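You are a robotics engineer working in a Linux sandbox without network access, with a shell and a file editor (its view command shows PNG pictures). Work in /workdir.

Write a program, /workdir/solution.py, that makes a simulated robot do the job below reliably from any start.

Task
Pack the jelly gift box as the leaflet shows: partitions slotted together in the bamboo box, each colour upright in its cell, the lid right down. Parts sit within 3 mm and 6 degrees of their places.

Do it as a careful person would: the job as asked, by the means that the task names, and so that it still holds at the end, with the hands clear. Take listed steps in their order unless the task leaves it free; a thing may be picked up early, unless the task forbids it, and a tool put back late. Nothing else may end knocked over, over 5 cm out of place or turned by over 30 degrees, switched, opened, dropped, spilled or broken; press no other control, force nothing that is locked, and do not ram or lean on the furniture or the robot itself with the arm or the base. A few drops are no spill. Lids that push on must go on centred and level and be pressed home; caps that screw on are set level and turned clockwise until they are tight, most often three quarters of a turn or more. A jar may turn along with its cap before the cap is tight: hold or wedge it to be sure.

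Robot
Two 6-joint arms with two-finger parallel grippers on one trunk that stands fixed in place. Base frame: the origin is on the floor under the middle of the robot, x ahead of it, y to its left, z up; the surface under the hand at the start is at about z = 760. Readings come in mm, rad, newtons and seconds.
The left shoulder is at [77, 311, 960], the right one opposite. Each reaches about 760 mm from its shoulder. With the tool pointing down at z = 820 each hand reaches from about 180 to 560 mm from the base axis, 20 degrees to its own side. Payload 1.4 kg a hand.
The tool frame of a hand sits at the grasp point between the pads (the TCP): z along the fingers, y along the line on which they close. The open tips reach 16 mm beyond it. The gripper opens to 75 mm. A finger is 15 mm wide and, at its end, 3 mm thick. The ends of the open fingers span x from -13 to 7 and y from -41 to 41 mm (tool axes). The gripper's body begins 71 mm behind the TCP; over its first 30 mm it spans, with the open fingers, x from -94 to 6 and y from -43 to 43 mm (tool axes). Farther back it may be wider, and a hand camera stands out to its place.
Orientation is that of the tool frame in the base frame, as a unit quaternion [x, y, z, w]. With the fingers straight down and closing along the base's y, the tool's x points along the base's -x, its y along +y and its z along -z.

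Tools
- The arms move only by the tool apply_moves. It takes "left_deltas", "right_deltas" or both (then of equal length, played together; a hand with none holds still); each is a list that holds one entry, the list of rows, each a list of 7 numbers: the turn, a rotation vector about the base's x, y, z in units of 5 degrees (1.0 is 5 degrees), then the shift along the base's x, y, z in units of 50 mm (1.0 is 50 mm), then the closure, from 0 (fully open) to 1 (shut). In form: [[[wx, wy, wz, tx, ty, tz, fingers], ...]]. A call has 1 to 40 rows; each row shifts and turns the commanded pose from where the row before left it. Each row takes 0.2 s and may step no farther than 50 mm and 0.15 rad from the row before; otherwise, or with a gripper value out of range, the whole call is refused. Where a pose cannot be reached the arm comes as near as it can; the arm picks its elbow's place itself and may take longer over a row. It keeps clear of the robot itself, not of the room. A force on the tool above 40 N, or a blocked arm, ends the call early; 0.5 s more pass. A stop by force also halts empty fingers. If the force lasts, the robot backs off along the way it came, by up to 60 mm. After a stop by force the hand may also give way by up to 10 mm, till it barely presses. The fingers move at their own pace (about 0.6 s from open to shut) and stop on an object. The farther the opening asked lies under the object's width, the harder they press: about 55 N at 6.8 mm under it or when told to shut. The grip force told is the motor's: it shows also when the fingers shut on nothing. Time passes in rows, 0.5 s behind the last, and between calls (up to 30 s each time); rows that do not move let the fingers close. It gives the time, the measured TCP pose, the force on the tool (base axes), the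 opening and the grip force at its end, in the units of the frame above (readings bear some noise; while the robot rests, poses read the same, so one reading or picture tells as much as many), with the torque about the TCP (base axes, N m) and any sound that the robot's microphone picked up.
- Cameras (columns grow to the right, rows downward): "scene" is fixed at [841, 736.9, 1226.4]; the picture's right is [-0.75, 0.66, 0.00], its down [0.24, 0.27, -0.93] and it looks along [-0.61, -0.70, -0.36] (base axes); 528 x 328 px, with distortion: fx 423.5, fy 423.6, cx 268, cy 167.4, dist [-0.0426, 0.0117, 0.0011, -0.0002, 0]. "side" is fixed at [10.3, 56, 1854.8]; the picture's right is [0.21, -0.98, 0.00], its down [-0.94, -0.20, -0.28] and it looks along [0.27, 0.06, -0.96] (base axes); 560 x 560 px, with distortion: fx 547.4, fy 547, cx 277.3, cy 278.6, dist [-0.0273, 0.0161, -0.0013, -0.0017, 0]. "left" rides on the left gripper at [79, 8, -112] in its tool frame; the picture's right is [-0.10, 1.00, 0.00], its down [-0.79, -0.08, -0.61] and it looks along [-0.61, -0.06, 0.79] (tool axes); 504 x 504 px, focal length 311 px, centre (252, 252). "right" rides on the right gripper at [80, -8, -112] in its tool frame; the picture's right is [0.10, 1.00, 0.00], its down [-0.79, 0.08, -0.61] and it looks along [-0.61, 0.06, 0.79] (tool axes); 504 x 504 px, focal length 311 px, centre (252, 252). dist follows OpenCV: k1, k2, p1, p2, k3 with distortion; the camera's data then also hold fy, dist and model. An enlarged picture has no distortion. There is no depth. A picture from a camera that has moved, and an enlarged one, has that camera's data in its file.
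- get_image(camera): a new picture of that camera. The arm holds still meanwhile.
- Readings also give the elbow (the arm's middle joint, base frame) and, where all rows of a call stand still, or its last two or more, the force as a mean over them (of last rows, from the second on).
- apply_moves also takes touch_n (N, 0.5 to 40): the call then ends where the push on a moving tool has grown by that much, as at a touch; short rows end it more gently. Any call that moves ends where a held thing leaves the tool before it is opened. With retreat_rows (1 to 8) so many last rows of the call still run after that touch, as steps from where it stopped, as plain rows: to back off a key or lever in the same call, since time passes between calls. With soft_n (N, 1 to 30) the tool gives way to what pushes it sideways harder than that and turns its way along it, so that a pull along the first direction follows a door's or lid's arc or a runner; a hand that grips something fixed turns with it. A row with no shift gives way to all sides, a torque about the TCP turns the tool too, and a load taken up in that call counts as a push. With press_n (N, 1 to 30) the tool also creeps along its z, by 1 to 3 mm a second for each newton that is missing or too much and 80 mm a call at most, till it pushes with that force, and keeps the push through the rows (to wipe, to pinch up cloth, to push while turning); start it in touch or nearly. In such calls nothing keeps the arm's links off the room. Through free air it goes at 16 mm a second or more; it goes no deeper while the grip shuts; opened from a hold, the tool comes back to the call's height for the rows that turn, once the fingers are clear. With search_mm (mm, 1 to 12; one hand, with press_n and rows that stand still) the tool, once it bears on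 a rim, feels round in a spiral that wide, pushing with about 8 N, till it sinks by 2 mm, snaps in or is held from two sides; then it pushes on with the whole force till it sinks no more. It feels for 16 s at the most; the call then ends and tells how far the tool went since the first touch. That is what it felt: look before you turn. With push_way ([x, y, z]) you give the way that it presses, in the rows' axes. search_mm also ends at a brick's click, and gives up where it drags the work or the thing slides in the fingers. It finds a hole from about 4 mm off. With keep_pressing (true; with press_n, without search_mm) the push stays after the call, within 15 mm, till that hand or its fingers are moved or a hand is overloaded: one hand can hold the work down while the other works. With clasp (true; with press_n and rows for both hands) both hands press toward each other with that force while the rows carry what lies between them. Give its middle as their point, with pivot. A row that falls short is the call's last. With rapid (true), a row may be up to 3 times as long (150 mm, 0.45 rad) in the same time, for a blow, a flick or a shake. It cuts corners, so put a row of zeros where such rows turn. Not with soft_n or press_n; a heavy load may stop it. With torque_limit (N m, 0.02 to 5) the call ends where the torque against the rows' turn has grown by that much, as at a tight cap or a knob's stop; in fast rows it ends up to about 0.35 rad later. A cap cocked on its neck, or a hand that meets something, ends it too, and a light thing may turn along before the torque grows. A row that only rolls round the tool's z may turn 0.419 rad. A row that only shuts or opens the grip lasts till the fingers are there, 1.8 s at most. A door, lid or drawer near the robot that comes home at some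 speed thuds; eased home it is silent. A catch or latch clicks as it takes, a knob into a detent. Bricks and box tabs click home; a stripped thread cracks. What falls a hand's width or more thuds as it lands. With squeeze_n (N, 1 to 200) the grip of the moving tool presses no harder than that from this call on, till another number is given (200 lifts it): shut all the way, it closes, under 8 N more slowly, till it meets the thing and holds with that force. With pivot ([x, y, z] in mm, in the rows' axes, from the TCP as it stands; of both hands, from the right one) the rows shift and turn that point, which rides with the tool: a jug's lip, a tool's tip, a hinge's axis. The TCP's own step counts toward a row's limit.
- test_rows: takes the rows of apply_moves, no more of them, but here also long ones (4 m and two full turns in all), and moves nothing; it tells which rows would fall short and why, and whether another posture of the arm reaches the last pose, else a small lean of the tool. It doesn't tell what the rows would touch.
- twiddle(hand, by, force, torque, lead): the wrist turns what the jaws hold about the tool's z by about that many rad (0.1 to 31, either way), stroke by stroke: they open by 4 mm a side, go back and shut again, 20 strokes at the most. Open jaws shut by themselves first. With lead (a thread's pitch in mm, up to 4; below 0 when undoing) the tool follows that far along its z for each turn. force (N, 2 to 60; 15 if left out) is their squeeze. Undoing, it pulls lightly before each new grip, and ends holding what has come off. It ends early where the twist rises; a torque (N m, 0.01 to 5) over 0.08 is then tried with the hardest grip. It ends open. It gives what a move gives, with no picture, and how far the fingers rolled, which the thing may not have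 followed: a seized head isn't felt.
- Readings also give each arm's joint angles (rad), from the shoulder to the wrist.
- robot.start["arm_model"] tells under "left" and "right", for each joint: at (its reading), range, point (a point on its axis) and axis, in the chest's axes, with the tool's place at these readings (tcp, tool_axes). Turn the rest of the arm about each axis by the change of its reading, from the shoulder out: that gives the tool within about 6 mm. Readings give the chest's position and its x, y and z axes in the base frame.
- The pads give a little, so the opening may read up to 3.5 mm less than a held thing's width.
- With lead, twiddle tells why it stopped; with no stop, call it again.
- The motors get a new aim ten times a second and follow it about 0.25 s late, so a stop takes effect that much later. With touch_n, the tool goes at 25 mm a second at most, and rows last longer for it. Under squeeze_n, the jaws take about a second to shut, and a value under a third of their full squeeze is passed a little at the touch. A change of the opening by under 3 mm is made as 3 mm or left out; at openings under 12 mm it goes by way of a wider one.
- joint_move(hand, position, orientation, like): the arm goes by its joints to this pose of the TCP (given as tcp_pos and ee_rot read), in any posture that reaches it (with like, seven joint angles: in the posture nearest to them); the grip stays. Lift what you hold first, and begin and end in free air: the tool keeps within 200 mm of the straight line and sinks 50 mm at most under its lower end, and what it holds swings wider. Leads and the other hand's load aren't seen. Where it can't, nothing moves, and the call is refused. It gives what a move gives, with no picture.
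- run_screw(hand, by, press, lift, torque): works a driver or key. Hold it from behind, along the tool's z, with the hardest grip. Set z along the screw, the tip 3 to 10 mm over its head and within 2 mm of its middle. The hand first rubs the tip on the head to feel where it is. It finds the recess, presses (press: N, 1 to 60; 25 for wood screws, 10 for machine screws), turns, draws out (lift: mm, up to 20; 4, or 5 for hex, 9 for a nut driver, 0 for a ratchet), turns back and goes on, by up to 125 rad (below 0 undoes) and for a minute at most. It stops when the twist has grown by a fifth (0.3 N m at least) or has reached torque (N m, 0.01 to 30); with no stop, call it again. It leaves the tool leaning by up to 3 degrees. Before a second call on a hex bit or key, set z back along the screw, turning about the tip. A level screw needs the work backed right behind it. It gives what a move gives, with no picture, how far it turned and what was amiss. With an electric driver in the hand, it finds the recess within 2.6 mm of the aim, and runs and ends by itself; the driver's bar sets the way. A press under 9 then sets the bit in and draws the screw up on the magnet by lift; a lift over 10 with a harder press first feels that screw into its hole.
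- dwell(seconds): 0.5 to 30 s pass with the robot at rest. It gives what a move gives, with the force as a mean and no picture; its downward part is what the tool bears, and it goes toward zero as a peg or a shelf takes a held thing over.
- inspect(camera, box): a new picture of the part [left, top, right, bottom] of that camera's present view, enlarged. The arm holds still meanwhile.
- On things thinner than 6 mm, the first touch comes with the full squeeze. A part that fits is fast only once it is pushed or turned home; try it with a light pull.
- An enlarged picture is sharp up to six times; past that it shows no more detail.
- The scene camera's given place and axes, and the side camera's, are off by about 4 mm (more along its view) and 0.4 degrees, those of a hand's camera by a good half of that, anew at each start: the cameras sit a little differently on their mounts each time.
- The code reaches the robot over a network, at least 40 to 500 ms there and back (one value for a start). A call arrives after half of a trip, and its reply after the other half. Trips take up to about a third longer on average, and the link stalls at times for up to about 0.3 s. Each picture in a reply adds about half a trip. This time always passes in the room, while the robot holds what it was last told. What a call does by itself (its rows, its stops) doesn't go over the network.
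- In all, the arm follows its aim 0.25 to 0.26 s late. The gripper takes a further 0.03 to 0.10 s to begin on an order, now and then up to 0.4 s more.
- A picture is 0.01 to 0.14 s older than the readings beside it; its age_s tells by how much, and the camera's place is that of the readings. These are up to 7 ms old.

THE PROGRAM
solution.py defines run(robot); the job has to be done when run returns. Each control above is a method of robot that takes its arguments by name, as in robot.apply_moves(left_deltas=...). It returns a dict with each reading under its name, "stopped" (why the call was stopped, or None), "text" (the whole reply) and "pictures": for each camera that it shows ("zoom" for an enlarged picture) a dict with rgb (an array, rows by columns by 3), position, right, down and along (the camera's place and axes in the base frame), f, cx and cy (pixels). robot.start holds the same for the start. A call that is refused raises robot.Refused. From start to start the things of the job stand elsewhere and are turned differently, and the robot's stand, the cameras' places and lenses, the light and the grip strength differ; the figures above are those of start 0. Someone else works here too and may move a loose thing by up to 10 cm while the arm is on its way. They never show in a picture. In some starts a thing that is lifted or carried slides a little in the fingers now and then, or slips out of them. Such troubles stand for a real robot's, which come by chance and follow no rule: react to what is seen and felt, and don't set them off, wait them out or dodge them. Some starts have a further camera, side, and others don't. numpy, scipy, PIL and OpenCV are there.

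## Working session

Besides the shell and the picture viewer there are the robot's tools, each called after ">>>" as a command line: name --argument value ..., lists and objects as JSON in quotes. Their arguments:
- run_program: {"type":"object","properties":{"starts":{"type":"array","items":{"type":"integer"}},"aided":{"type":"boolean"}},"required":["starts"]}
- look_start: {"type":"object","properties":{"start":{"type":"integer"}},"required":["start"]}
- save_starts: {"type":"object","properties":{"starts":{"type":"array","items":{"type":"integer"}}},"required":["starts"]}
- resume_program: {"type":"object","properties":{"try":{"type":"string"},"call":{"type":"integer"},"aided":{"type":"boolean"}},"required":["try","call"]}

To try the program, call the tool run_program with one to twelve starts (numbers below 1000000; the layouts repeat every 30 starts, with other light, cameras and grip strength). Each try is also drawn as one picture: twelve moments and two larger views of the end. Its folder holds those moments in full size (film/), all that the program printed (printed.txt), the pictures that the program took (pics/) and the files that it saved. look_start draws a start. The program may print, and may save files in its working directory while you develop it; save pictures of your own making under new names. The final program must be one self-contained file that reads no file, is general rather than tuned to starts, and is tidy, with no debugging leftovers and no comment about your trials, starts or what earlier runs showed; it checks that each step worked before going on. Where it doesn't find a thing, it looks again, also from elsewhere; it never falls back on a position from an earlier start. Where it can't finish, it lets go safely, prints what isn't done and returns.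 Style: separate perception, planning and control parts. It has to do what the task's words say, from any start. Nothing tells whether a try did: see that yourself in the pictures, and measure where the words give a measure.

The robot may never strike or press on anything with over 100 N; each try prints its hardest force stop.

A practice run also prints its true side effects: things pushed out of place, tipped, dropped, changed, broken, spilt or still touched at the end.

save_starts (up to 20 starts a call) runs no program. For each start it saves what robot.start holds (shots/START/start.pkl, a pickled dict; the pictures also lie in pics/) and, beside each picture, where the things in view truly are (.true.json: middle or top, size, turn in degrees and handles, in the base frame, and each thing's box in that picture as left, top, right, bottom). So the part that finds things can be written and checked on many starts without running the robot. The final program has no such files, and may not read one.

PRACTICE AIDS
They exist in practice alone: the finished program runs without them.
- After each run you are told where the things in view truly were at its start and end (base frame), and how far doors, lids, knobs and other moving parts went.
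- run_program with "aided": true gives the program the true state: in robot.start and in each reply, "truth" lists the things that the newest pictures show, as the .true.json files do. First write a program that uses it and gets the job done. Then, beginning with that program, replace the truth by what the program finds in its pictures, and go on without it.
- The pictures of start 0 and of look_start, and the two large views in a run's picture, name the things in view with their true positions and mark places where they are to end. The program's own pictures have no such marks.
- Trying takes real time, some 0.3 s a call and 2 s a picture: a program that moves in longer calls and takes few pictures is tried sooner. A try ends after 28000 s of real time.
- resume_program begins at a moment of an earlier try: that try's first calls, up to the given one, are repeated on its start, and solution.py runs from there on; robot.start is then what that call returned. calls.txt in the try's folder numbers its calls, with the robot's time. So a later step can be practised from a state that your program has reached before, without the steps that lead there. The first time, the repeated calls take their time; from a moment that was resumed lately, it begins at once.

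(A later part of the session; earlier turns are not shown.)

```bash
cd /workdir && cat parts/3_perception.py
```

```text
# ======================================================================================
# Perception
# ======================================================================================

# The fingers' outlines in the right hand's picture, shut and fully open.
FINGERS = np.array([
    [[(245, 213), (251, 213), (251, 232), (234, 358), (157, 358), (168, 328), (229, 246)],
     [(257, 214), (262, 215), (274, 252), (310, 305), (345, 360), (248, 360), (253, 232)]],
    [[(167, 205), (174, 207), (174, 232), (155, 358), (15, 358), (43, 315), (138, 240)],
     [(333, 220), (338, 221), (363, 258), (414, 308), (468, 360), (329, 360), (326, 240)]]], float)

CHANNELS = {
    "wood": lambda r, g, b: 0.6 * r + 0.4 * g - b,
    "bright": lambda r, g, b: (r + g + b) / 3,
    "white": lambda r, g, b: np.minimum(np.minimum(r, g), b),
    "pale": lambda r, g, b: np.dstack([b, 1.2 * b - 0.7 * r]),      # against grey, and against wood
    "red": lambda r, g, b: r - (g + b) / 2,
}


def gripper_mask(side, opening, size):
    mask = np.zeros(size, np.uint8)
    for outline in FINGERS[0] + (FINGERS[1] - FINGERS[0]) * opening / 75:
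        cv2.fillPoly(mask, [outline.round().astype(np.int32)], 1)
    mask[358:] = 1
    mask = cv2.dilate(mask, cv2.getStructuringElement(cv2.MORPH_ELLIPSE, (15, 15)))
    return (mask if side == "right" else mask[:, ::-1]) > 0


def sample(image, pixels, how=cv2.INTER_LINEAR):
    grid = pixels.reshape(len(pixels), -1, 2).astype(np.float32)
    values = cv2.remap(image, grid[..., 0], grid[..., 1], how, borderMode=cv2.BORDER_REPLICATE)
    return values.reshape(pixels.shape[:-1] + image.shape[2:])


class View:
    """A hand camera's picture, and where it was taken from."""

    def __init__(self, picture, pose, side, opening):
        self.rgb = picture["rgb"].astype(np.float32)
        self.focal, self.centre = picture["f"], np.array([picture["cx"], picture["cy"]]) - 0.5
        self.pose = pose
        self.masked = gripper_mask(side, opening, self.rgb.shape[:2])

    def channel(self, name):
        return CHANNELS[name](*cv2.split(self.rgb))

    def project(self, points):
        local = carry(inv(self.pose), points)
        return local[..., :2] / np.maximum(local[..., 2:], 1) * self.focal + self.centre

    def shows(self, pixels):
        inside = ((pixels > 3) & (pixels < np.array(self.masked.shape[::-1]) - 4)).all(-1)
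        columns, rows = pixels[inside].round().astype(int).T
        inside[inside] = ~self.masked[rows, columns]
        return inside


class Plan:
    """A view redrawn as a map of the level plane at height z."""

    def __init__(self, view, z, centre, radius, cell):
        steps = np.arange(-radius, radius + cell, cell)
        x, y = np.meshgrid(centre[0] + steps, centre[1] + steps, indexing="ij")
        self.points, self.cell = np.dstack([x, y, np.full_like(x, z)]), cell
        pixels = view.project(self.points)
        self.seen = view.shows(pixels)
        self.rgb = sample(view.rgb, pixels)

    def channel(self, name):
        return CHANNELS[name](*cv2.split(self.rgb))

    def match(self, evidence, pattern, radius, yaws):
        """For each cell, the best agreement of the evidence with a turned pattern, and its yaw."""
        evidence = np.where(self.seen, evidence, 0).astype(np.float32)
        count = int(radius / self.cell)
        x, y = np.mgrid[-count:count + 1, -count:count + 1] * self.cell
        best, best_yaw = np.full(evidence.shape, -np.inf), np.zeros(evidence.shape)
        for yaw in yaws:
            cos, sin = np.cos(yaw), np.sin(yaw)
            kernel = pattern(np.abs(x * cos + y * sin), np.abs(y * cos - x * sin)).astype(np.float32)
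            score = cv2.filter2D(evidence, -1, kernel / np.abs(kernel).sum(), borderType=cv2.BORDER_CONSTANT)
            best_yaw[score > best] = yaw
            best = np.maximum(best, score)
        return best, best_yaw

    def peaks(self, score, least, apart, most):
        """The cells with the highest scores, some way apart."""
        score, found = score.copy(), []
        while len(found) < most and score.max() > least:
            found.append(np.unravel_index(score.argmax(), score.shape))
            score[norm(self.points - self.points[found[-1]], axis=2) < apart] = -np.inf
        return found


def spread(x, y, z, roll_degrees, pitch_degrees, yaw_degrees):
    """How uncertain a pose is, along and about its own axes."""
    return np.array([x, y, z, roll_degrees * DEG, pitch_degrees * DEG, yaw_degrees * DEG])


@dataclass
class Fit:
    pose: np.ndarray
    support: float      # the share of the edge samples in sight that were found
    count: int          # how many were found
    ends: tuple = ()    # of a partition: how clearly each end in sight shows, up to 1


def edge_offsets(image, pixels, normals, reach, response):
    """Searches across edges. Gives how far off each one lies, and how strong it is."""
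    steps = np.arange(-reach - 2, reach + 2.01, 0.5)
    tangents = normals[:, ::-1] * [1, -1]
    grid = (pixels[:, None, None] + steps[:, None, None] * normals[:, None, None]
            + np.array([-1.5, 0, 1.5])[:, None] * tangents[:, None, None])
    strength = response(sample(image, grid, cv2.INTER_CUBIC).mean(2))
    steps = steps[3:-3]
    peak = (strength[:, 1:-1] >= strength[:, :-2]) & (strength[:, 1:-1] > strength[:, 2:])
    score = np.where(peak, strength[:, 1:-1] * np.exp(-0.5 * (steps[1:-1] / reach) ** 2), 0)
    best = score.argmax(1) + 1
    before, top, after = (strength[np.arange(len(pixels)), best + i] for i in (-1, 0, 1))
    fine = np.clip(0.5 * (before - after) / np.minimum(before - 2 * top + after, -1e-6), -1, 1)
    return steps[best] + 0.5 * fine, np.where(score.max(1) > 0, top, 0)


def rise(profile):
    return np.atleast_3d(profile[:, 4:-2] - profile[:, 2:-4]).max(2)


def change(profile):
    return norm(profile[:, 4:-2] - profile[:, 2:-4], axis=2)


def ridge(profile):
    sides = profile[:, :-6], profile[:, 6:]
    return profile[:, 3:-3] - (sides[0] + sides[1]) / 2 - 0.35 * np.abs(sides[0] - sides[1])


def in_sight(view, shape, pose, others):
    """Which of a shape's edge samples the view shows."""
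    eye, world = view.pose[:3, 3], carry(pose, shape.points)
    seen = view.shows(view.project(world)) & ~shape.hides(carry(inv(pose), eye), shape.points)
    for other in others:
        back = inv(other.pose)
        seen[seen] = ~other.shape.hides(carry(back, eye), carry(back, world[seen]), 1.0)
    return seen


def edge_normals(view, pose, points, along, inward):
    """Where edge samples lie in the picture, and the directions across them, toward their faces."""
    pixels = view.project(carry(pose, points))
    normals = unit(view.project(carry(pose, points + 0.1 * along)) - pixels)[:, ::-1] * [1, -1]
    normals[(normals * (view.project(carry(pose, points + 0.1 * inward)) - pixels)).sum(1) < 0] *= -1
    return pixels, normals


def find_edges(view, shape, pose, others, reach):
    """Pairs the shape's edge samples in sight with edges in the picture.

    Gives the samples, the pixels found, the edges' normals and weights from 0 to 1."""
    eye, seen = carry(inv(pose), view.pose[:3, 3]), in_sight(view, shape, pose, others)
    kind, points, along, inward = (values[seen] for values in (shape.kind, shape.points, shape.along, shape.inward))
    rays = unit(points - eye)
    aside = unit(np.cross(rays, along))
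    outline = np.zeros(len(points), bool)
    for sign in (1, -1) if shape.outline else ():
        free = (kind <= CREASE) & ~shape.hides(eye, points + sign * 0.15 * aside + 80 * rays)
        inward[free], outline[free] = -sign * aside[free], True
    pixels, normals = edge_normals(view, pose, points, along, inward)
    offsets, weights = np.zeros(len(points)), np.full(len(points), np.nan)
    coarse = reach > 5
    for chosen, channel, response in ((outline, shape.outline, rise), (kind == BORDER, shape.face, rise),
                                      (kind == LINE, shape.face, ridge),
                                      (kind == STEP, None, lambda profile: change(profile) / 3),
                                      ((kind == CREASE) & ~outline & (reach < 3), None, change)):
        if chosen.any():
            image = view.channel(channel) if channel else view.rgb
            if coarse and channel == "wood":
                image = cv2.GaussianBlur(2 * np.clip(image, -10, 40), (0, 0), 1)
            offsets[chosen], strength = edge_offsets(image, pixels[chosen], normals[chosen], reach, response)
            weights[chosen] = np.clip(strength / 20, 0, 1) ** 2
    used = ~np.isnan(weights)
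    return points[used], (pixels + offsets[:, None] * normals)[used], normals[used], weights[used]


def fit_pose(view, shape, guess, doubt, others=(), reach=8.0, start=None):
    """Moves a shape, held to a guess by the given doubt, onto its edges in the picture."""
    pose = guess if start is None else start
    for reach in [reach / 2 ** i for i in range(6) if reach / 2 ** i > 2.4] + [2.0, 2.0]:
        points, pixels, normals, weights = find_edges(view, shape, pose, others, reach)
        if len(points) < 8:
            return Fit(guess, 0.0, 0)
        for step in range(5):
            seen_as = inv(view.pose) @ pose
            local = carry(seen_as, points)
            misses = ((view.project(carry(pose, points)) - pixels) * normals).sum(1)
            pull = np.c_[normals, -(normals * local[:, :2]).sum(1) / local[:, 2]] * view.focal / local[:, 2:]
            pull = pull @ seen_as[:3, :3]
            slope = np.c_[pull, np.cross(points, pull)]
            trust = weights / (1 + (misses / (reach / 4 if step else reach)) ** 2) ** 2 / (reach / 2)
            drift = gap(inv(guess) @ pose, np.eye(4))
            pose = pose @ nudge(-np.linalg.solve(slope.T @ (slope * trust[:, None]) + np.diag(doubt ** -2.0),
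                                                 slope.T @ (trust * misses) + drift / doubt ** 2))
    found = (np.abs(misses) < 0.9) & (weights > 0.1)
    return Fit(pose, found.mean(), found.sum())


def tint_of(rgb):
    return np.log((rgb[..., 2] + 2) / (rgb[..., 0] + 2))


def end_contrasts(view, shape, pose, shifts):
    """For each end in sight and each lengthwise shift: how clearly a partition's colour stops there."""
    top = view.project(carry(pose, shape.points * [1, 0, 1]))
    tints = tint_of(sample(view.rgb, top[:, None])[view.shows(top), 0])
    tint = np.clip(np.median(tints) if len(tints) else 0, -0.42, -0.2) - 0.02
    half, steps, contrasts = shape.corners[:, 0].max(), np.arange(-3.75, 4, 0.5), []
    for sign in (1, -1):
        profile = np.array([(half, 0, 0), (half, 0, 20), (half - 2, 0, 22), (half - 7, 0, 22)]) * [sign, 1, 1]
        pixels = view.project(carry(pose, profile))
        inward = unit(pixels[3] - pixels[2])
        corner = profile[(pixels @ inward).argmin()]
        if view.shows(view.project(carry(pose, [corner + (3 * sign, 0, 0), corner]))).all():
            ends = view.project(carry(pose, corner + np.outer(shifts, (1, 0, 0))))
            rgb = sample(view.rgb, ends[:, None] + steps[:, None] * inward)
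            alike = np.where(rgb.min(-1) > 205, 1, np.clip(2 - np.abs(tint_of(rgb) - tint) / 0.085, -1, 1))
            contrasts.append((alike * np.sign(steps)).mean(1))
    return contrasts


def fit_strip(view, shape, guess, doubt, others=(), reach=8.0):
    """Like fit_pose. A partition's place along its length is found from where its colour ends."""
    across = np.r_[0.01, doubt[1:]]
    pose = fit_pose(view, shape, guess, across, others, reach).pose
    shifts = np.linspace(-4, 4, 161) * doubt[0]
    contrasts = end_contrasts(view, shape, pose, shifts)
    best = np.argmax(sum(contrasts) - 0.02 * (shifts / doubt[0]) ** 2)
    shift = flat(shifts[best], 0, 0)
    fit = fit_pose(view, shape, guess @ shift, across, others, 2.0, start=pose @ shift)
    fit.ends = tuple(contrast[best] for contrast in contrasts)
    return fit


def fit_shape(view, shape, guess, doubt, others=(), reach=8.0):
    fit = (fit_strip if shape in (LONG, SHORT) and doubt[0] > 1 else fit_pose)(view, shape, guess, doubt, others, reach)
    note(view, shape, fit, guess) #DEV
    return fit


def box_candidates(view, centre, radius):
    """Rough poses of wood-coloured rectangles of the box's size."""
    def pattern(u, v):
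        outside = np.maximum(u - 115, v - 63)
        return (outside < -4) - 1.5 * ((outside > 8) & (outside < 28))

    plan = Plan(view, TABLE + 12, centre, radius + 150, 4.0)
    wood = plan.channel("wood") / (plan.channel("bright") + 10)
    score, yaw = plan.match(np.clip((wood - 0.25) * 10, -1, 1), pattern, 170, np.arange(-180, 0, 4) * DEG)
    return [flat(*plan.points[cell][:2], TABLE, yaw[cell]) for cell in plan.peaks(score, 0.45, 60, 3)]


def strip_candidates(view, shape, centre, radius, z):
    """Rough poses of thin, pale bars of a partition's length."""
    half = shape.corners[:, 0].max()

    def pattern(u, v):
        return ((u < half - 2) * ((v < 1.6) - 0.3 * ((v > 4) & (v < 8)))
                - 1.5 * ((u > half + 3) & (u < half + 16) & (v < 1.6)))

    plan = Plan(view, z + STRIP_HEIGHT, centre, radius + half, 1.5)
    bright = plan.channel("bright")
    pale = (bright - cv2.morphologyEx(bright, cv2.MORPH_OPEN, np.ones((6, 6)))) / 12 - 1.5
    evidence = np.clip(np.minimum(pale, plan.channel("wood") / 5), -1, 1)
    score, yaw = plan.match(evidence, pattern, half + 16, np.arange(-180, 0, 110 / half) * DEG)
    return [flat(*plan.points[cell][:2], z, yaw[cell]) for cell in plan.peaks(score, 0.4, 20, 24)]


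def lid_candidates(view, centre, radius, z):
    """Rough poses of red bands with a bow across their middle."""
    def pattern(u, v):
        return (((u < 5) & (v < 58)) | ((u < 20) & (v < 7))) - 0.4 * ((u > 10) & (u < 24) & (v > 22) & (v < 60))

    plan = Plan(view, z + LID_HEIGHT, centre, radius + 60, 2.0)
    red, green, blue = cv2.split(plan.rgb)
    evidence = np.clip(((red - np.maximum(green, blue)) - 2 * np.abs(green - blue)) / (red + 20) * 10 - 1.5, -1, 1)
    score, yaw = plan.match(evidence, pattern, 66, np.arange(-180, 0, 3) * DEG)
    return [flat(*plan.points[cell][:2], z, yaw[cell]) for cell in plan.peaks(score, 0.5, 40, 3)]


def cup_candidates(view, centre, radius, z):
    """Rough poses of the white rings that are printed on the cups' tops."""
    def pattern(u, v):
        r = np.hypot(u, v)
        return (np.abs(r - 15.3) < 0.7) - 0.5 * (np.abs(r - 12.8) < 0.9)

    plan = Plan(view, z + CUP_HEIGHT, centre, radius + 20, 0.8)
    white = plan.channel("white")
    line = white - cv2.morphologyEx(white, cv2.MORPH_OPEN, np.ones((5, 5)))
    score, _ = plan.match(np.clip(line / 10 - 1, -1, 1), pattern, 17, [0])
    return [flat(*plan.points[cell][:2], z) for cell in plan.peaks(score, 0.35, 25, 16)]


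def cup_colour(view, pose):
    """The name of the colour of a cup's top, or None if it has none."""
    pixels = view.project(carry(pose, np.vstack([circle(r, CUP_HEIGHT, 24) for r in (9, 11, 13)])))
    colour = np.median(sample(view.rgb, pixels[:, None])[view.shows(pixels), 0], axis=0)
    hue, saturation, _ = cv2.cvtColor(colour.reshape(1, 1, 3).astype(np.float32), cv2.COLOR_RGB2HSV)[0, 0]
    names = ((13, "red"), (65, "orange"), (170, "green"), (245, "blue"), (325, "purple"), (361, "red"))
    return next(name for limit, name in names if hue < limit) if saturation > 0.18 else None


def refit(view, shape, guess, doubt, others=(), reach=8.0):
    """The pose of a thing that is close to the guess, or None if the picture does not bear it out."""
    fit = fit_shape(view, shape, guess, doubt, others, reach)
    support, count = shape.proof
    if fit.ends and max(fit.ends) > 0.8:            # a clear end makes up for a top face seen edge-on
        support, count = 0.25, 3
    return fit.pose if fit.support > support and fit.count > count and max(fit.ends, default=1) > 0.25 else None


def track(view, shape, guess, *doubts):
    """Like refit, with wider and wider doubts; a cup is also looked for by its rim."""
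    for look in (CUP, SHINY_CUP) if shape is CUP else (shape,):
        for doubt, reach in doubts:
            pose = refit(view, look, guess, doubt, (), reach)
            if pose is not None:
                return pose
    return None


def spot(view, shape, centre, radius, z, others=()):
    """All things of a shape that stand upright at about the height z, in full view."""
    if shape is CUP:
        guesses, doubt, reach = cup_candidates(view, centre, radius, z), spread(4, 4, 3, 0.5, 0.5, 0.1), 3
    elif shape is LID:
        guesses, doubt, reach = lid_candidates(view, centre, radius, z), spread(5, 5, 3, 2, 2, 3), 12
    else:
        guesses, doubt, reach = strip_candidates(view, shape, centre, radius, z), spread(3, 3, 2, 0.3, 0.3, 2), 6
    enough, ends = {LONG: (70, 2), SHORT: (42, 2), CUP: (40, 0), LID: (45, 0)}[shape]
    found = []
    for guess in guesses:
        if not any(other.covers(guess[:3, 3], 8) for other in found + list(others)):
            fit = fit_shape(view, shape, guess, doubt, (), reach)
            if fit.count >= enough and sum(end > 0.3 for end in fit.ends) == ends:
                found.append(Thing("", shape, fit.pose, colour=cup_colour(view, fit.pose) if shape is CUP else None))
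    return found


def nearest_cup(view, guess, colour):
    """A guess at a cup's pose, moved onto a cup of that colour close by if one shows; and all cups around."""
    for height in (0, 7, -7):
        cups = spot(view, CUP, guess[:3, 3], 80, guess[2, 3] + height)
        for cup in cups:
            if cup.colour == colour and norm(cup.pose[:2, 3] - guess[:2, 3]) < 22:
                return frame(guess[:3, :3], cup.pose[:3, 3]), cups
    return guess, []


def spot_box(view, centre, others=()):
    """The box's pose, when it may be anywhere in the picture, or None."""
    for guess in box_candidates(view, centre, 200):
        pose = refit(view, BOX, guess, spread(20, 20, 20, 5, 5, 5), others, reach=40)
        if pose is not None:
            return pose
    return None


def calibrate(arms, sightings, box):
    """Finds the joints' zero errors, the cameras' mounts and the box, from looks at the box.

    A sighting is an arm, its joint readings, its slack, and the box's pose in its camera."""
    doubt = np.r_[np.full(6, 3 * DEG), spread(2, 2, 2, 0.3, 0.3, 0.3)]
    noise = spread(0.5, 0.5, 0.7, 0.15, 0.15, 0.1)

    def unpack(numbers):
        errors = numbers[4:].reshape(len(arms), 12)
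        moved = flat(*numbers[:3]) @ box @ flat(0, 0, 0, numbers[3] * DEG)
        return moved, errors, dict(zip(arms, errors * doubt))

    def misses(numbers):
        pose, errors, of = unpack(numbers)
        seen = [arm.chain.pose(joints + of[arm][:6] + slack) @ arm.design_mount @ nudge(of[arm][6:]) @ local
                for arm, joints, slack, local in sightings]
        return np.r_[np.ravel([gap(s, pose) / noise for s in seen]), errors.ravel(), numbers[2] / 1.0]

    result = least_squares(misses, np.zeros(4 + 12 * len(arms)), loss="soft_l1", f_scale=2.0)
    pose, _, of = unpack(result.x)
    return pose, of, np.sqrt(np.mean(result.fun[:6 * len(sightings)] ** 2))
```

```bash
cd /workdir && cat parts/4_planning.py parts/5_control.py
```

```text
# ======================================================================================
# Planning
# ======================================================================================

TRANSIT = TABLE + 112       # the tool's height for moves across the table
STAND_EDGE = 160            # the robot's stand reaches out to this x, at about that height
EASE = 1.6                  # the room to the joints' limits, in tenths of a radian, that allows for slips
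CAMERA = (80, 0, -112)      # in the hand's frame


# ---- Postures and paths ----

def bearing(chain, point):
    """The direction from the arm's foot to a point."""
    away = point[:2] - chain.points[0, :2]
    return np.arctan2(away[1], away[0])


def posture(chain, pose, room=1.0):
    """The joints for a pose with the elbow up, or None if they leave too little room to their limits."""
    swing = bearing(chain, pose[:3, 3])
    roll = wrap(swing - yaw_of(pose) + np.pi)
    joints, miss = chain.solve(pose, np.array([swing, 0.7, 1.2, 1.0, 1.57, roll]))
    free = np.minimum(joints - chain.limits[:, 0], chain.limits[:, 1] - joints)
    return joints if miss < 0.1 and free.min() > 0.1 * room else None


def line(chain, joints, goal, step):
    """Joints along the straight line to a pose, or as near to it as they can, at most step mm apart."""
    start = chain.pose(joints)
    way = gap(goal, start)
    count = int(np.ceil(max(norm(way[:3]), norm(way[3:]) * 330, 0.01) / step))
    path = []
    for i in range(count):
        joints = chain.solve(between(start, goal, (i + 1) / count), joints)[0]
        path.append(joints)
    return path


def swing_path(chain, joints, end):
    """Joints along an even sweep between two postures that does not dip on the way."""
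    first, last = chain.pose(joints), chain.pose(end)
    way = gap(last, first)
    count = int(np.ceil(max(norm(way[:3]) / 30, norm(way[3:]) / 0.09, np.abs(end - joints).max() / 0.1, 1)))
    path = []
    for part in np.arange(1, count + 1) / count:
        mean = joints + (end - joints) * part
        path.append(chain.solve(at_height(chain.pose(mean), first[2, 3] + way[2] * part), mean)[0])
    return path


# ---- Views ----

def facing(point, distance, yaw, pitch, roll=0.0):
    """The hand's pose that shows a point at a distance, clear of the fingers in the picture."""
    pose = hand_pose(point, yaw, pitch) @ nudge([0, 0, 0, roll, 0, 0])
    return pose @ flat(0.25 * distance - 80, 0, 112 - 0.97 * distance)


def viewpoint(arm, point, distance, swing, pitch_degrees):
    """The view of a point that comes nearest to the wanted one and is within reach, or None."""
    for share in (1, 0.5):
        for pitch in sorted(range(-30, 51, 5), key=lambda p: abs(p - pitch_degrees)):
            pose = facing(point, distance, bearing(arm.chain, point) + share * swing, pitch * DEG)
            if pose[2, 3] > TABLE + 100 and arm.reaches(pose, room=1.8):
                return pose
    return None


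def calibration_views(chain, box, count):
    """Views of the box from postures as different as can be, in the order of the wrist's roll."""
    centre = box[:3, 3] + [0, 0, 15]
    poses = [facing(centre, distance, bearing(chain, centre) + swing * DEG, pitch * DEG, roll * DEG)
             for distance in (220, 290) for swing in (-65, -30, 0, 30, 65)
             for pitch in (0, 18, 36) for roll in (-15, 15)]
    options = [(pose, posture(chain, pose, 1.5)) for pose in poses if pose[2, 3] > TABLE + 115 and nearness(pose) > 190]
    options = [option for option in options if option[1] is not None]
    scale = np.array([3, 2, 1.5, 2, 2, 1])
    chosen = options[:1]
    while len(chosen) < min(count, len(options)):
        chosen.append(max(options, key=lambda o: min(norm((o[1] - c[1]) * scale) for c in chosen)))
    return [pose for pose, joints in sorted(chosen, key=lambda c: c[1][5])]


def nearness(pose):
    """The least x of a hand's tips, camera and heel: the robot's own body lies that way."""
    return carry(pose, [(0, 0, 0), CAMERA, (-94, 0, -85)])[:, 0].min()


def outward(pose):
    """For a low pose close to the robot's body: the point farther out from which the way in is straight."""
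    close = nearness(pose) < 230 and pose[2, 3] < TRANSIT + 40
    return flat(close * max(330 - pose[0, 3], 0), 0, 0) @ pose


# ---- Grips ----

@dataclass
class Handling:
    """How a kind of part is held and carried."""
    opening: float          # of the fingers, on the way down to it
    release: float          # of the fingers, in the box
    squeeze: float
    widths: tuple           # the openings that show that it is held
    carry_height: float     # of its foot
    hover: np.ndarray       # its pose over its seat, from which it goes in
    grips: list             # poses of the hand in the part's frame, the best first
    awkward_grips: list     # more of them, for when those do not reach


def grip_at(point, yaw, pitch_degrees, depth):
    """The hand's pose that puts a spot on the pads, so far beyond the TCP, at the point."""
    return hand_pose(point, yaw, pitch_degrees * DEG) @ flat(2, 0, -depth)


def entry(shape, along, far, near):
    """A partition's pose over its seat: shifted along itself, its ends' feet at these heights."""
    length = 2 * shape.corners[:, 0].max()
    return nudge([along, 0, (far + near) / 2, 0, np.arcsin((near - far) / length), 0])


def strip_grips(places, height, *pitches):
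    return [grip_at((x, 0, height), 0, pitch, 10) for x in places for pitch in pitches]


def cup_grips(*pitches):
    return [grip_at((0, 0, 36), 0, pitch, 7) for pitch in pitches]


def bow_grips(yaw, *pitches):
    return [grip_at((0, 0, 58), yaw, pitch, 9) for pitch in pitches]


HANDLING = {
    LONG: Handling(15, 15, 200, (1.2, 4.5), TABLE + 82, entry(LONG, -1.25, 27, 36),
                   strip_grips([-33], 19, 5, 12, 19), strip_grips([-33], 19, 26, 33)),
    SHORT: Handling(15, 15, 200, (1.2, 4.5), TABLE + 82, entry(SHORT, -1.25, 27, 36),
                    strip_grips([18, -18], 17, 5, 12, 19), strip_grips([18, -18], 17, 26) + strip_grips([18, -18], 17, 33)),
    CUP: Handling(54, 46, 12, (27, 38), TABLE + 58, flat(0, 0, 6), cup_grips(15, 20, 8, 0), cup_grips(25, -10, 30)),
    LID: Handling(70, 70, 25, (14, 52), TABLE + 60, flat(0, 0, 30), bow_grips(np.pi / 2, 5, 10, 15, 20),
                  bow_grips(np.pi / 2, 25, 30, 35) + bow_grips(0, 5, 15, 25, 35)),
}
BOX_GRIPS = [grip_at((106, -25, 22), np.pi / 2, pitch, 10) for pitch in range(5, 41, 5)]


def turnings(chain, shape, pose):
    """The poses in which a thing looks the same."""
    if shape is CUP:
        yaws = np.r_[0, bearing(chain, pose[:3, 3]) + np.arange(-80, 81, 20) * DEG]
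        return [pose @ flat(0, 0, 0, yaw - yaw_of(pose)) for yaw in yaws]
    return [pose, pose @ flat(0, 0, 0, np.pi)]


def leaned(pose, degrees):
    """A partition's pose, with its top leaned away from the robot."""
    pivot = flat(0, 0, 14)
    return pose @ pivot @ nudge([0, 0, 0, -np.sign(pose[0, 1]) * degrees * DEG, 0, 0]) @ inv(pivot)


def approach(pose, grip, back=12):
    """The hand's pose for a close look at a part that it is about to take, past the stand's edge."""
    hand = raised(pose @ flat(-back, 0, 0) @ grip, 45)
    return flat(max(STAND_EDGE - carry(hand, CAMERA)[0], 0), 0, 0) @ hand


def fingers_fit(cup, neighbours):
    """Whether the open fingers, to both sides of a cup along its y, miss the other cups."""
    places = [np.abs(carry(inv(cup), other.pose[:3, 3])[:2]) for other in neighbours if other.shape is CUP]
    return all(norm(place) < 20 or norm(np.maximum(place - (10, 33), 0)) > 21.5 for place in places)


def suited(arm, shape, pose, grip, room=1.0, lean=0, neighbours=()):
    """The turning of a pose at which the arm can come to a part, hold it by that grip and lift it; or None."""
    def twist(option):
        return abs(wrap(yaw_of(option @ grip) + np.pi - bearing(arm.chain, option[:3, 3])))

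    for option in sorted(turnings(arm.chain, shape, pose), key=twist):
        part = leaned(option, lean)
        hand, look = part @ grip, approach(part, grip)
        lifted = at_height(part @ HANDLING[shape].hover, HANDLING[shape].carry_height) @ grip
        way = at_height(look, max(look[2, 3], TRANSIT)), raised(hand, 32), hand, lifted
        if fingers_fit(option, neighbours) and arm.reaches(*way, room=room):
            return option
    return None


@dataclass
class Transfer:
    arm: "Arm"
    start: np.ndarray       # the part's pose, turned to suit the arm
    grip: np.ndarray
    lean: float             # of the hand, in degrees, to keep it off the robot's body
    stop: np.ndarray        # where it goes, in the box's frame


def plan_transfer(arm, shape, grips, places, box, stops, room, neighbours=()):
    """A way to take a part from one of the places to the first of the stops that allows it; or None."""
    @cache
    def start_for(index, lean):
        starts = (suited(arm, shape, place, grips[index], 1.0, lean, neighbours) for place in places)
        return next((start for start in starts if start is not None), None)

    for stop in stops:
        usable = cache(lambda index: suited(arm, shape, box @ stop, grips[index], room) is not None)
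        for lean in (0, 6, 12, 18, 24) if shape is SHORT else (0,):
            for index, grip in enumerate(grips):
                if usable(index) and start_for(index, lean) is not None:
                    return Transfer(arm, start_for(index, lean), grip, lean, stop)
    return None


def plan_route(arms, part, places, box, free_cells=(), neighbours=()):
    """A transfer of a part to its seat, or else to a free cell from which it can go on; or None."""
    def stops(grips):
        yield part.seat
        for cell in free_cells:
            if any(plan_transfer(arm, part.shape, grips, [box @ cell], box, [part.seat], EASE) for arm in arms):
                yield cell

    handling = HANDLING[part.shape]
    for grips, room in ((handling.grips, EASE), (handling.grips + handling.awkward_grips, 1.0)):
        for arm in arms:
            transfer = plan_transfer(arm, part.shape, grips, places, box, stops(grips), room, neighbours)
            if transfer:
                return transfer
    return None


def at_ease(arm, shape, seat):
    return any(suited(arm, shape, seat, grip, EASE) is not None for grip in HANDLING[shape].grips)


def near_place(long_partition):
    """The place for the box that is handiest for both arms: beside the board, toward the robot."""
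    board = flat(*long_partition[:2, 3], TABLE, wrap(yaw_of(long_partition) + np.pi / 2, np.pi) - np.pi / 2)
    return board @ flat(-273, max(-60, 385 - board[0, 3]), 0)


def offset(thing, seat):
    """How far a thing's farthest corner is from where its seat puts it, sideways and in height."""
    local = inv(seat) @ thing.pose
    spare = yaw_of(local) if thing.shape is CUP else yaw_of(local) - wrap(yaw_of(local), np.pi)
    errors = carry(local @ flat(0, 0, 0, -spare), thing.shape.corners) - thing.shape.corners
    return norm(errors[:, :2], axis=1).max(), np.abs(errors[:, 2]).max()


# ======================================================================================
# Control
# ======================================================================================

def camera_pose(picture):
    axes = np.c_[picture["right"], picture["down"], picture["along"]]
    return frame(Rotation.from_matrix(axes).as_matrix(), picture["position"])


class Arm:
    """One arm with its hand and camera. Poses and joints are true ones, not the readings.

    A joint trails its command by a dead band of friction, so the command leads the wanted
    angle in the direction of travel."""

    FRICTION = np.array([4, 15, 10, 7, 7, 8]) * 1e-3
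    BACKLASH = np.array([0.12 * DEG, 0, 0, 0, 0, 0])
    RUN_UP = np.array([9, 24, 16, 12, 14, 16]) * 1e-3       # travel that gets a joint sliding evenly

    def __init__(self, robot, side):
        self.robot, self.side = robot, side
        self.chain = Chain(robot.start, side)
        self.errors = np.zeros(12)                          # the joints' zeros, the camera's mount
        self.heading = np.zeros(6)                          # each joint's last direction, -1 to 1
        self.closure = 0.0
        self._note(robot.start)
        self.command = self.chain.pose(self.reading)
        self.design_mount = inv(self.command) @ camera_pose(robot.start["pictures"][side])
        self.aim = self.joints

    @property
    def slack(self):
        return -self.BACKLASH * self.heading

    @property
    def joints(self):
        return self.reading + self.errors[:6] + self.slack

    @property
    def pose(self):
        return self.chain.pose(self.joints)

    def correct(self, errors):
        self.aim = self.aim + errors[:6] - self.errors[:6]
        self.errors = errors

    def _note(self, reply):
        tool = frame(Rotation.from_quat(reply[self.side + "_ee_rot"]).as_matrix(), reply[self.side + "_tcp_pos"])
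        self.reading = self.chain.solve(tool, np.array(reply[self.side + "_joint angles"])[Chain.JOINTS])[0]
        self.opening = reply[self.side + "_gripper_width"]
        self.force = np.array(reply[self.side + "_contact_force"])

    def _row(self, step):
        return np.r_[step[3:] / (5 * DEG), step[:3] / 50, self.closure].tolist()

    def _start_afresh(self):
        """After a stop, the command is where the arm has got to."""
        self.aim = self.joints
        self.command = self.chain.pose(self.reading + self.FRICTION * self.heading)

    def reaches(self, *poses, room=1.0):
        """Whether the joints allow these poses and the robot's own body leaves room for them."""
        postures = [posture(self.chain, pose, room) for pose in poses]
        if any(joints is None for joints in postures):
            return False
        if min(map(nearness, poses)) > 260:
            return True
        stops = [flat(-5 * min(room, 1), 0, 0) @ self.chain.pose(joints - self.errors[:6]) for joints in postures]
        stops = [self.command, outward(stops[0])] + stops + [outward(stops[-1])]
        rows = [self._row(gap(end, start)) for start, end in zip(stops, stops[1:])]
        return "body" not in self.robot.test_rows(**{self.side + "_deltas": [rows]})["text"]

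    def _play(self, rows, **options):
        for first in range(0, len(rows), 40):
            reply = self.robot.apply_moves(**{self.side + "_deltas": [rows[first:first + 40]]}, **options)
            self._note(reply)
            if reply["stopped"]:
                print("STOP", reply["stopped"], reply["text"]) #DEV
                self._start_afresh()
                raise Trouble("the %s arm stopped: %s" % (self.side, reply["stopped"]))

    def follow(self, path):
        """Takes the joints through a path, a row or more for each of its points."""
        rows = []
        for joints in path:
            haste = abs(joints - self.aim)[Chain.ELBOW] / (0.06 * joints[Chain.ELBOW])
            self.heading = np.clip(self.heading + (joints - self.aim) / 7e-4, -1, 1)
            self.aim = joints
            command = self.chain.pose(joints - self.errors[:6] - self.slack + self.FRICTION * self.heading)
            step = gap(command, self.command)
            parts = int(max(norm(step[:3]) / 48, norm(step[3:]) / 0.145, haste)) + 1
            rows += [self._row(step / parts)] * parts
            self.command = command
        self._play(rows)

    @property
    def lag(self):
        """The shift and the turn by which the hand falls short of its aim."""
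        return gap(self.chain.pose(self.aim), self.pose)

    def arrive(self):
        """Checks a move through free air, and adds a share of what it fell short to all later ones."""
        step = -0.6 * self.lag
        if norm(self.lag[:3]) > 30:
            log("SHORT", self.lag) #DEV
            self._start_afresh()
            raise Trouble("the %s arm fell short" % self.side)
        self.command = frame(turn(step[3:]) @ self.command[:3, :3], self.command[:3, 3] + step[:3])

    def slide(self, goal, step=5.0):
        """Moves the hand along a straight line."""
        self.follow(line(self.chain, self.aim, goal, step))

    def lift(self, height, step=5.0):
        self.slide(raised(self.chain.pose(self.aim), height), step)

    def urge(self, depth):
        """Adds a way down to this move and all later ones."""
        self._play([self._row(np.array([0, 0, -depth / 2, 0, 0, 0]))] * 2)

    def travel(self, goal, height=TRANSIT):
        """Goes up to a safe height, across, and down to the goal."""
        here = self.chain.pose(self.aim)
        here, above = (at_height(pose, max(height, pose[2, 3])) for pose in (here, goal))
        end = posture(self.chain, above, room=0.3)
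        if end is None:
            raise Trouble("a pose is out of reach")
        path = line(self.chain, self.aim, here, 15)
        path += line(self.chain, path[-1], outward(here), 25)
        way_in = line(self.chain, end, outward(above), 25)[::-1] + [end]
        path += swing_path(self.chain, path[-1], way_in[0]) + way_in[1:]
        self.follow(path + line(self.chain, end, goal, 15))
        self.arrive()

    def stroke(self, goal, rise=16.0):
        """Comes down to the goal from above. Every joint runs up to its angle the same way each
        time, so that a stroke's shortfall repeats and can be taken out of the next one."""
        path = line(self.chain, self.aim, raised(goal, rise), 8)
        down = np.array([path[-1]] + line(self.chain, path[-1], goal, rise / 4.99))
        travel = down[-1] - down[0]
        way = np.where(travel < -self.RUN_UP / 4, -1, 1)
        extra = way * np.maximum(self.RUN_UP - way * travel, 0)
        fade = np.linspace(1, 0, len(down))[:, None]
        self.follow(path[:-1] + [down[0] - extra] + list(down - extra * fade))
        self.arrive()

    def miss(self, goal, points=((0, 0, 0),)):
        """How far the given points of the hand are from where the goal puts them; height counts less."""
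        return norm((carry(self.pose, points) - carry(goal, points)) * [1, 1, 0.3], axis=1).max()

    def settle(self, goal, within, points=((0, 0, 0),), tries=5):
        for _ in range(tries):
            self.stroke(goal)
            log("stroke %.1f" % self.miss(goal, points), self.lag * [1, 1, 1, 1e3, 1e3, 1e3]) #DEV
            if self.miss(goal, points) < within:
                break

    def grip(self, opening, squeeze=None):
        self.closure = 1 - opening / 75
        self._play([[0.0] * 6 + [self.closure]] * 2, **({"squeeze_n": squeeze} if squeeze else {}))

    def look(self):
        if self.joints[Chain.ELBOW] < 0.8:
            self._note(self.robot.dwell(seconds=1.0))       # a stretched arm is slow to come to rest
        reply = self.robot.get_image(camera=self.side)
        picture = reply["pictures"][self.side]
        self.reading = self.chain.solve(camera_pose(picture) @ inv(self.design_mount), self.reading)[0]
        view = View(picture, self.pose @ self.design_mount @ nudge(self.errors[6:]), self.side, self.opening)
        keep(view, self, reply) #DEV
        return view
```

```bash
cd /workdir && cat parts/6_job.py
```

```text
# ======================================================================================
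# The job
# ======================================================================================

# For each kind of part: where it is looked for first, from the box's first place, and the
# height of what it stands on.
STORES = {LONG: (-100, -270, BOARD), SHORT: (-140, -270, BOARD), LID: (30, -270, BOARD), CUP: (-75, 260, TRAY)}

# Views to search from: how far aside of that place they aim, their swing and their pitch in degrees.
SURVEYS = [((0, 0), 0, 0), ((-40, 0), 60, 0), ((50, 0), -20, 0), ((-40, 0), -60, 0), ((-50, 0), 20, 20),
           ((60, 90), 0, 0), ((60, -90), 0, 0), ((-60, 90), 0, 0), ((-60, -90), 0, 0)]

# How uncertain a part's pose is: where it was spotted, in the hand, and where it was set in.
ON_THE_TABLE = {LONG: spread(3, 3, 2, 0.3, 0.3, 1), SHORT: spread(3, 3, 2, 0.3, 0.3, 1),
                CUP: spread(3, 3, 2, 0.3, 0.3, 0.1), LID: spread(3, 3, 2, 1.5, 1.5, 1)}
IN_THE_HAND = {LONG: spread(1.5, 1.5, 1, 0.5, 0.5, 0.7), SHORT: spread(1.5, 1.5, 1, 0.5, 0.5, 0.7),
               CUP: spread(2, 2, 0.02, 0.3, 0.5, 0.1), LID: spread(2, 2, 1, 2, 1, 2)}
AFTER_A_SLIP = {LONG: spread(3, 1.5, 3, 0.5, 5, 0.7), SHORT: spread(3, 1.5, 3, 0.5, 5, 0.7),
                CUP: spread(4, 2, 3, 1, 5, 0.1), LID: spread(5, 5, 5, 6, 3, 4)}
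IN_THE_BOX = {LONG: spread(0.3, 0.3, 3, 1, 2, 0.2), SHORT: spread(0.3, 0.3, 3, 1, 3, 0.3),
              CUP: spread(3, 3, 0.5, 1, 1, 0.1), LID: spread(1, 1, 3, 2, 2, 1)}
ATTEMPTS = 8


class Job:
    def __init__(self, robot):
        self.left, self.right = Arm(robot, "left"), Arm(robot, "right")
        self.arm = None             # the arm at work; the other one is parked
        self.box = Thing("box", BOX)
        self.home = None            # where the box stood at first
        self.todo, self.packed = packing_list(), []
        self.load = None            # the part in the hand
        self.held = None            # its pose in the hand
        self.origin = None          # where it was taken from
        self.unseen = 0             # in how many pictures in a row it was not made out
        self.crowded = False        # whether the board has yet to be led away from the robot

    # ---- Arms and looks ----

    def park(self, arm):
        side = 1 if arm is self.left else -1
        arm.travel(hand_pose((280, 400 * side, TABLE + 190), -0.2 * side, 5 * DEG))

    def use(self, arm):
        if arm is not self.arm:
            self.park(self.left if arm is self.right else self.right)
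            self.arm = arm

    def arms_for(self, part):
        return [self.left, self.right] if part.shape is CUP else [self.right, self.left]

    def look_at(self, point, distance, swing=0.0, pitch_degrees=0):
        pose = viewpoint(self.arm, np.r_[point[:2], TABLE + 20], distance, swing, pitch_degrees)
        if pose is None:
            return None
        self.arm.travel(pose)
        return self.arm.look()

    # ---- The box ----

    def contents(self):
        return [Thing(part.name, CUP, self.box.pose @ part.seat) for part in self.packed if part.shape is CUP]

    def free_cells(self, part):
        """Where a cup may stand for a while, when it has to change hands."""
        return [other.seat for other in self.todo[::-1] if other.shape is part.shape is CUP and other is not part]

    def like_box(self, pose):
        """Of the two poses in which the box looks the same, the one nearer to the last."""
        turned = self.box.pose is not None and abs(wrap(yaw_of(pose) - yaw_of(self.box.pose))) > np.pi / 2
        return pose @ flat(0, 0, 0, np.pi * turned)

    def find_box(self):
        last = [] if self.box.pose is None else [self.box.pose[:2, 3]]
        for point in last + [(460, -40), (520, 40), (400, -120), (400, 60), (540, -140), (320, 0)]:
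            view = self.look_at(point, 330)
            pose = view and spot_box(view, point)
            if pose is not None:
                self.box.pose = at_height(levelled(self.like_box(pose)), TABLE)
                return
        raise Trouble("the box was not found")

    def track_box(self, view, others=()):
        """Brings the box's pose up to date from a close view of it."""
        guess, others = at_height(levelled(self.box.pose), TABLE), self.contents() + list(others)
        pose = refit(view, self.box.shape, guess, spread(4, 4, 2, 0.4, 0.4, 2), others, reach=16)
        if pose is None:
            self.find_box()
            raise Trouble("the box was not where it had been")
        self.box.pose = pose

    def sight_box(self, arm):
        self.use(arm)
        sightings = []
        for pose in calibration_views(arm.chain, self.box.pose, 6):
            if arm.reaches(pose):
                arm.travel(pose)
                view = arm.look()
                seen = spot_box(view, self.box.pose[:2, 3])
                if seen is not None:
                    sightings.append((arm, arm.reading, arm.slack, inv(view.pose) @ self.like_box(seen)))
        return sightings

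    def calibrate(self):
        """Looks at the box from many postures, to learn where hands and cameras truly are."""
        for _ in range(3):
            self.use(self.right)
            self.find_box()
            right, left = self.sight_box(self.right), self.sight_box(self.left)
            if min(len(left), len(right)) >= 4:
                pose, errors, scatter = calibrate([self.left, self.right], left + right, self.box.pose)
                log("calibrated", len(right), len(left), show(pose), "%.2f" % scatter) #DEV
                if scatter < 2.5:
                    self.box.pose = pose
                    for arm in errors:
                        arm.correct(errors[arm])
                    return
        raise Trouble("the looks at the box do not agree")

    def box_is_handy(self):
        return all(at_ease(self.arms_for(part)[0], part.shape, self.box.pose @ part.seat) for part in self.todo)

    def pull_box(self, goal):
        """Pinches the box's end wall and slides the box over the table."""
        arm = self.right
        self.use(arm)
        arm.grip(26)
        grip = next((grip for grip in BOX_GRIPS if arm.reaches(at_height(self.box.pose @ grip, TRANSIT), goal @ grip)), None)
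        if grip is None:
            raise Trouble("the box is out of reach")
        arm.travel(raised(self.box.pose @ grip, 45))
        self.track_box(arm.look())
        self.descend(self.box.pose @ grip)
        arm.grip(0, 40)
        log("box pinched", arm.opening) #DEV
        if 4 < arm.opening < 9:
            arm.slide(at_height(goal, self.box.pose[2, 3]) @ grip, 5)
            self.box.pose = arm.pose @ inv(grip)
        arm.grip(26)
        arm.lift(35)

    # ---- Taking a part ----

    def search(self, part, first_view=0):
        """Looks for things of a part's shape. Gives those that it sees, view by view."""
        self.use(self.arms_for(part)[0])
        *store, z = STORES[part.shape]
        for aside, swing, pitch in SURVEYS[first_view:] + SURVEYS[:first_view]:
            point = self.home + store + aside
            view = self.look_at(point, 320, swing * DEG, pitch)
            things = view and spot(view, part.shape, point, 170, z, [self.box])
            if things:
                yield sorted(things, key=lambda thing: norm(thing.pose[:2, 3] - self.box.pose[:2, 3]))

    def fetch(self, part, attempt):
        """Finds a part and takes it."""
        self.use(self.arms_for(part)[0])
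        self.arm.grip(HANDLING[part.shape].opening)
        for things in self.search(part, attempt % 4):
            places = [thing.pose for thing in things if thing.colour == part.colour]
            transfer = places and plan_route(self.arms_for(part), part, places, self.box.pose, self.free_cells(part), things)
            if transfer:
                return self.pick(part, transfer, HANDLING[part.shape].opening)
        raise Trouble("no %s was found within reach" % part.name)

    def descend(self, pose):
        self.arm.settle(raised(pose, 16), 2.0, tries=3)
        self.arm.slide(pose, 3)
        if -self.arm.lag[2] > 6:
            raise Trouble("the fingers came down on something")

    def look_closely(self, part, transfer):
        """The exact pose of a part that the hand is about to take."""
        doubt = (ON_THE_TABLE if part.stop is None or part.shape is CUP else IN_THE_BOX)[part.shape]
        start = leaned(transfer.start, transfer.lean)
        self.arm.travel(approach(start, transfer.grip))
        for back in (-20, None):
            view, guess, cups = self.arm.look(), transfer.start, []
            if part.shape is CUP:
                guess, cups = nearest_cup(view, guess, part.colour)
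            pose = track(view, part.shape, guess, (doubt, 12))
            if pose is not None and (part.colour is None or cup_colour(view, pose) in (part.colour, None)):
                if part.stop is None and not fingers_fit(pose, cups):
                    raise Trouble("another cup stands in the fingers' way")
                return pose
            if back:
                self.arm.slide(raised(approach(start, transfer.grip, back), 15), 10)
        raise Trouble("the %s is not where it was" % part.name)

    def pick(self, part, transfer, opening):
        arm, grip = transfer.arm, transfer.grip
        self.use(arm)
        arm.grip(opening)
        part.pose = self.look_closely(part, transfer)
        self.descend(leaned(part.pose, transfer.lean) @ grip)
        log("at grip", arm.lag[:3], "lean", transfer.lean) #DEV
        arm.grip(0, HANDLING[part.shape].squeeze)
        log("gripped", arm.opening, arm.lag[:3]) #DEV
        self.held = inv(grip)
        self.held[[0, 2], 3] = (inv(arm.pose) @ leaned(part.pose, transfer.lean))[[0, 2], 3]
        self.load, self.origin, part.stop = part, part.pose, transfer.stop
        self.check_hold()
        if self.crowded:
            self.lead_board(22)
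        arm.lift(30, 4)
        self.check_hold()

    def shorts_are_crowded(self):
        """Whether a short partition stands too close to the robot's body to be taken."""
        for shorts in islice(self.search(Thing("short partition", SHORT)), 4):
            if any(suited(self.arm, SHORT, short.pose, HANDLING[SHORT].grips[1], lean=12) is None for short in shorts):
                return True
            if len(shorts) == 3:
                break
        return False

    def lead_board(self, distance):
        """Slides the board away from the robot, by the long partition that stands in it."""
        arm, start, pushed = self.arm, self.arm.pose, 0
        self.crowded = False
        while pushed < 2.5 * distance and (gone := arm.pose[0, 3] - start[0, 3]) < distance - 2:
            pushed += min(distance - gone, 12)
            arm.slide(flat(pushed, 0, 0) @ start, 3)
            log("board shift", pushed, arm.lag[:3], arm.force) #DEV
        arm.slide(flat(arm.pose[0, 3] - start[0, 3] - 3, 0, 0) @ start, 3)
        self.origin = arm.pose @ self.held

    def check_hold(self):
        least, most = HANDLING[self.load.shape].widths
        if not least < self.arm.opening < most:
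            part, self.load, self.load.stop = self.load, None, None
            log("EVENT lost", self.arm.opening, show(self.arm.pose @ self.held)) #DEV
            self.arm.grip(HANDLING[part.shape].release)
            raise Trouble("the %s is not in the hand" % part.name)

    def track_load(self, view):
        """Brings the pose of the part in the hand up to date."""
        shape, guess = self.load.shape, self.arm.pose @ self.held
        pose = track(view, shape, guess, (IN_THE_HAND[shape], 8), (AFTER_A_SLIP[shape], 24))
        self.unseen = 0 if pose is not None else self.unseen + 1
        if self.unseen == 1:
            raise Trouble("the %s is not seen in the hand" % self.load.name)
        pose = guess if pose is None else pose      # the fingers' opening tells that it is still there
        log("held moved", show(inv(self.held) @ inv(self.arm.pose) @ pose)) #DEV
        self.load.pose, self.held = pose, inv(self.arm.pose) @ pose

    # ---- Setting it in ----

    def carry_over(self):
        """Carries the load over its place. Gives that place, turned as the load will sit in it."""
        arm, part, handling = self.arm, self.load, HANDLING[self.load.shape]
        for part.stop in [part.stop] + self.free_cells(part):
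            seat = suited(arm, part.shape, self.box.pose @ part.stop, inv(self.held), room=0.35)
            if seat is not None:
                break
        else:
            raise Trouble("the seat of the %s is out of reach" % part.name)
        above = at_height(seat @ handling.hover, handling.carry_height) @ inv(self.held)
        back = flat(above[0, 3] - arm.pose[0, 3], 0, 0) @ at_height(arm.pose, above[2, 3])
        if part.shape is LID and back[0, 3] < arm.pose[0, 3] - 30 and arm.reaches(back):
            arm.travel(back, back[2, 3])
        arm.travel(above, above[2, 3])
        return inv(self.box.pose) @ seat

    def line_up(self, seat, within):
        """Brings the load to its hover, by eye."""
        arm, part = self.arm, self.load
        half = part.shape.corners[:, 0].max()
        for attempt in range(6):
            self.check_hold()
            view = arm.look()
            self.track_load(view)
            self.track_box(view, [part])
            goal = self.box.pose @ seat @ HANDLING[part.shape].hover @ inv(self.held)
            ends = carry(self.held, [(-half, 0, 0), (half, 0, 0)])
            log("line up %.1f" % arm.miss(goal, ends), show(inv(self.box.pose @ seat) @ part.pose)) #DEV
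            if arm.miss(goal, ends) < within + 0.15 * attempt:
                return
            arm.settle(goal, within, ends, tries=4)
        raise Trouble("the %s does not come to rest over its seat" % part.name)

    def lower(self, pose, step, allowed):
        """Slides the load to a pose. If it stays too high even when urged on, it is held up."""
        self.arm.slide(pose @ inv(self.held), step)
        if -self.arm.lag[2] > allowed - 1:
            self.arm.urge(4)
        log("lowered", self.arm.lag * [1, 1, 1, 1e3, 1e3, 1e3], self.arm.force) #DEV
        self.check_hold()
        if -self.arm.lag[2] > allowed:
            raise Trouble("the %s is held up" % self.load.name)

    def slot_in(self, seat, attempt):
        """One end goes into its groove first and feels for its back, then the other end follows."""
        seat = seat @ flat((0, 0, -1.5, 1.5)[attempt % 4], 0, 0)
        self.line_up(seat, 0.9)
        shape, seat = self.load.shape, self.box.pose @ seat
        self.lower(seat @ entry(shape, -1.25, 17.5, 26.5), 2, 3)
        self.lower(seat @ entry(shape, 2.5, 17.5, 26.5), 1, 4)
        self.lower(seat @ entry(shape, 2.5, 12, 12), 2, 5)
        self.lower(seat @ entry(shape, 2, -4, -4), 2, 8)

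    def stand_in(self, seat):
        """Once the cup stands on the floor its height is known, and a look tells its place exactly."""
        for attempt in range(4):
            self.line_up(seat, 1.0)
            self.lower(raised(self.box.pose @ seat, -4), 1.5, 12)
            view = self.arm.look()
            self.track_box(view, [Thing("cup", CUP, self.arm.pose @ self.held)])
            guess = self.box.pose @ at_height(inv(self.box.pose) @ self.arm.pose @ self.held, FLOOR)
            self.held = inv(self.arm.pose) @ guess
            self.track_load(view)
            log("standing", show(inv(self.box.pose @ seat) @ self.load.pose)) #DEV
            if offset(self.load, self.box.pose @ seat)[0] < 1.5 + 0.2 * attempt:
                return
            self.arm.lift(10, 3)

    def cover(self, seat):
        self.line_up(seat, 1.0)
        self.lower(raised(self.box.pose @ seat, -8), 2, 14)

    def let_go(self):
        self.arm.grip(HANDLING[self.load.shape].release)
        self.load = None
        self.arm.lift(35, 4)

    def set_in(self, attempt):
        seat = self.carry_over()
        if self.load.shape is CUP:
            self.stand_in(seat)
        elif self.load.shape is LID:
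            self.cover(seat)
        else:
            self.slot_in(seat, attempt)
        self.let_go()

    def inspect(self, part):
        """Looks from the side at a part that was set in. Gives whether it sits in its seat."""
        stop = self.box.pose @ part.stop
        across = wrap(yaw_of(stop) + np.pi / 2 - bearing(self.arm.chain, stop[:3, 3]), np.pi) * (part.shape is not CUP)
        for swing, pitch in ((0, 15), (30, 0), (-30, 30)):
            view = self.look_at(stop[:3, 3], 290 if part.shape is LID else 220, across + swing * DEG, pitch)
            if view:
                self.track_box(view, [Thing(part.name, part.shape, stop)])
                part.pose = refit(view, part.shape, self.box.pose @ part.stop, IN_THE_BOX[part.shape], (), 12)
                if part.pose is not None:
                    aside, high = offset(part, self.box.pose @ part.seat)
                    log("seated %.1f %.1f" % (aside, high), show(inv(self.box.pose @ part.seat) @ part.pose)) #DEV
                    return aside < 2.3 and high < 2.5
        part.stop = None
        raise Trouble("the %s is not in the box" % part.name)

    def retake(self, part):
        """Takes hold of a part that is in the box, but not yet in its seat."""
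        transfer = plan_route(self.arms_for(part), part, [part.pose], self.box.pose)
        if transfer is None:
            raise Trouble("the %s cannot be taken again" % part.name)
        self.pick(part, transfer, HANDLING[part.shape].release)

    def back_off(self):
        try:
            self.arm.lift(25, 4)
            if self.load:
                self.check_hold()
        except Trouble as trouble:
            print("While backing off:", trouble)

    # ---- The steps in their order ----

    def pack(self, part):
        for attempt in range(ATTEMPTS):
            try:
                log("=====", part.name, attempt) #DEV
                if part.stop is None:
                    self.fetch(part, attempt)
                if self.load:
                    self.set_in(attempt)
                if self.inspect(part):
                    return
                self.retake(part)
            except Trouble as trouble:
                print("Trying again:", trouble)
                self.back_off()
        raise Trouble("the %s could not be packed" % part.name)

    def run(self):
        self.calibrate()
        self.home = self.box.pose[:2, 3].copy()
        if not self.box_is_handy():
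            goal = near_place(next(self.search(self.todo[0]))[0].pose)
            if norm(goal[:2, 3] - self.home) > 45:
                self.pull_box(goal)
                self.calibrate()
        self.crowded = self.shorts_are_crowded()
        while self.todo:
            if self.todo[0].shape is LID:
                for cup in [part for part in self.packed if part.shape is CUP]:
                    self.pack(cup)
            part = self.todo[0]
            self.pack(part)
            self.packed.append(self.todo.pop(0))
            if part.shape in (LONG, SHORT):
                self.box.shape = self.box.shape.joined(part.shape, part.seat)
        self.park(self.arm)


def run(robot):
    job = Job(robot)
    try:
        job.run()
    except Trouble as trouble:
        print("Stopped:", trouble)
```

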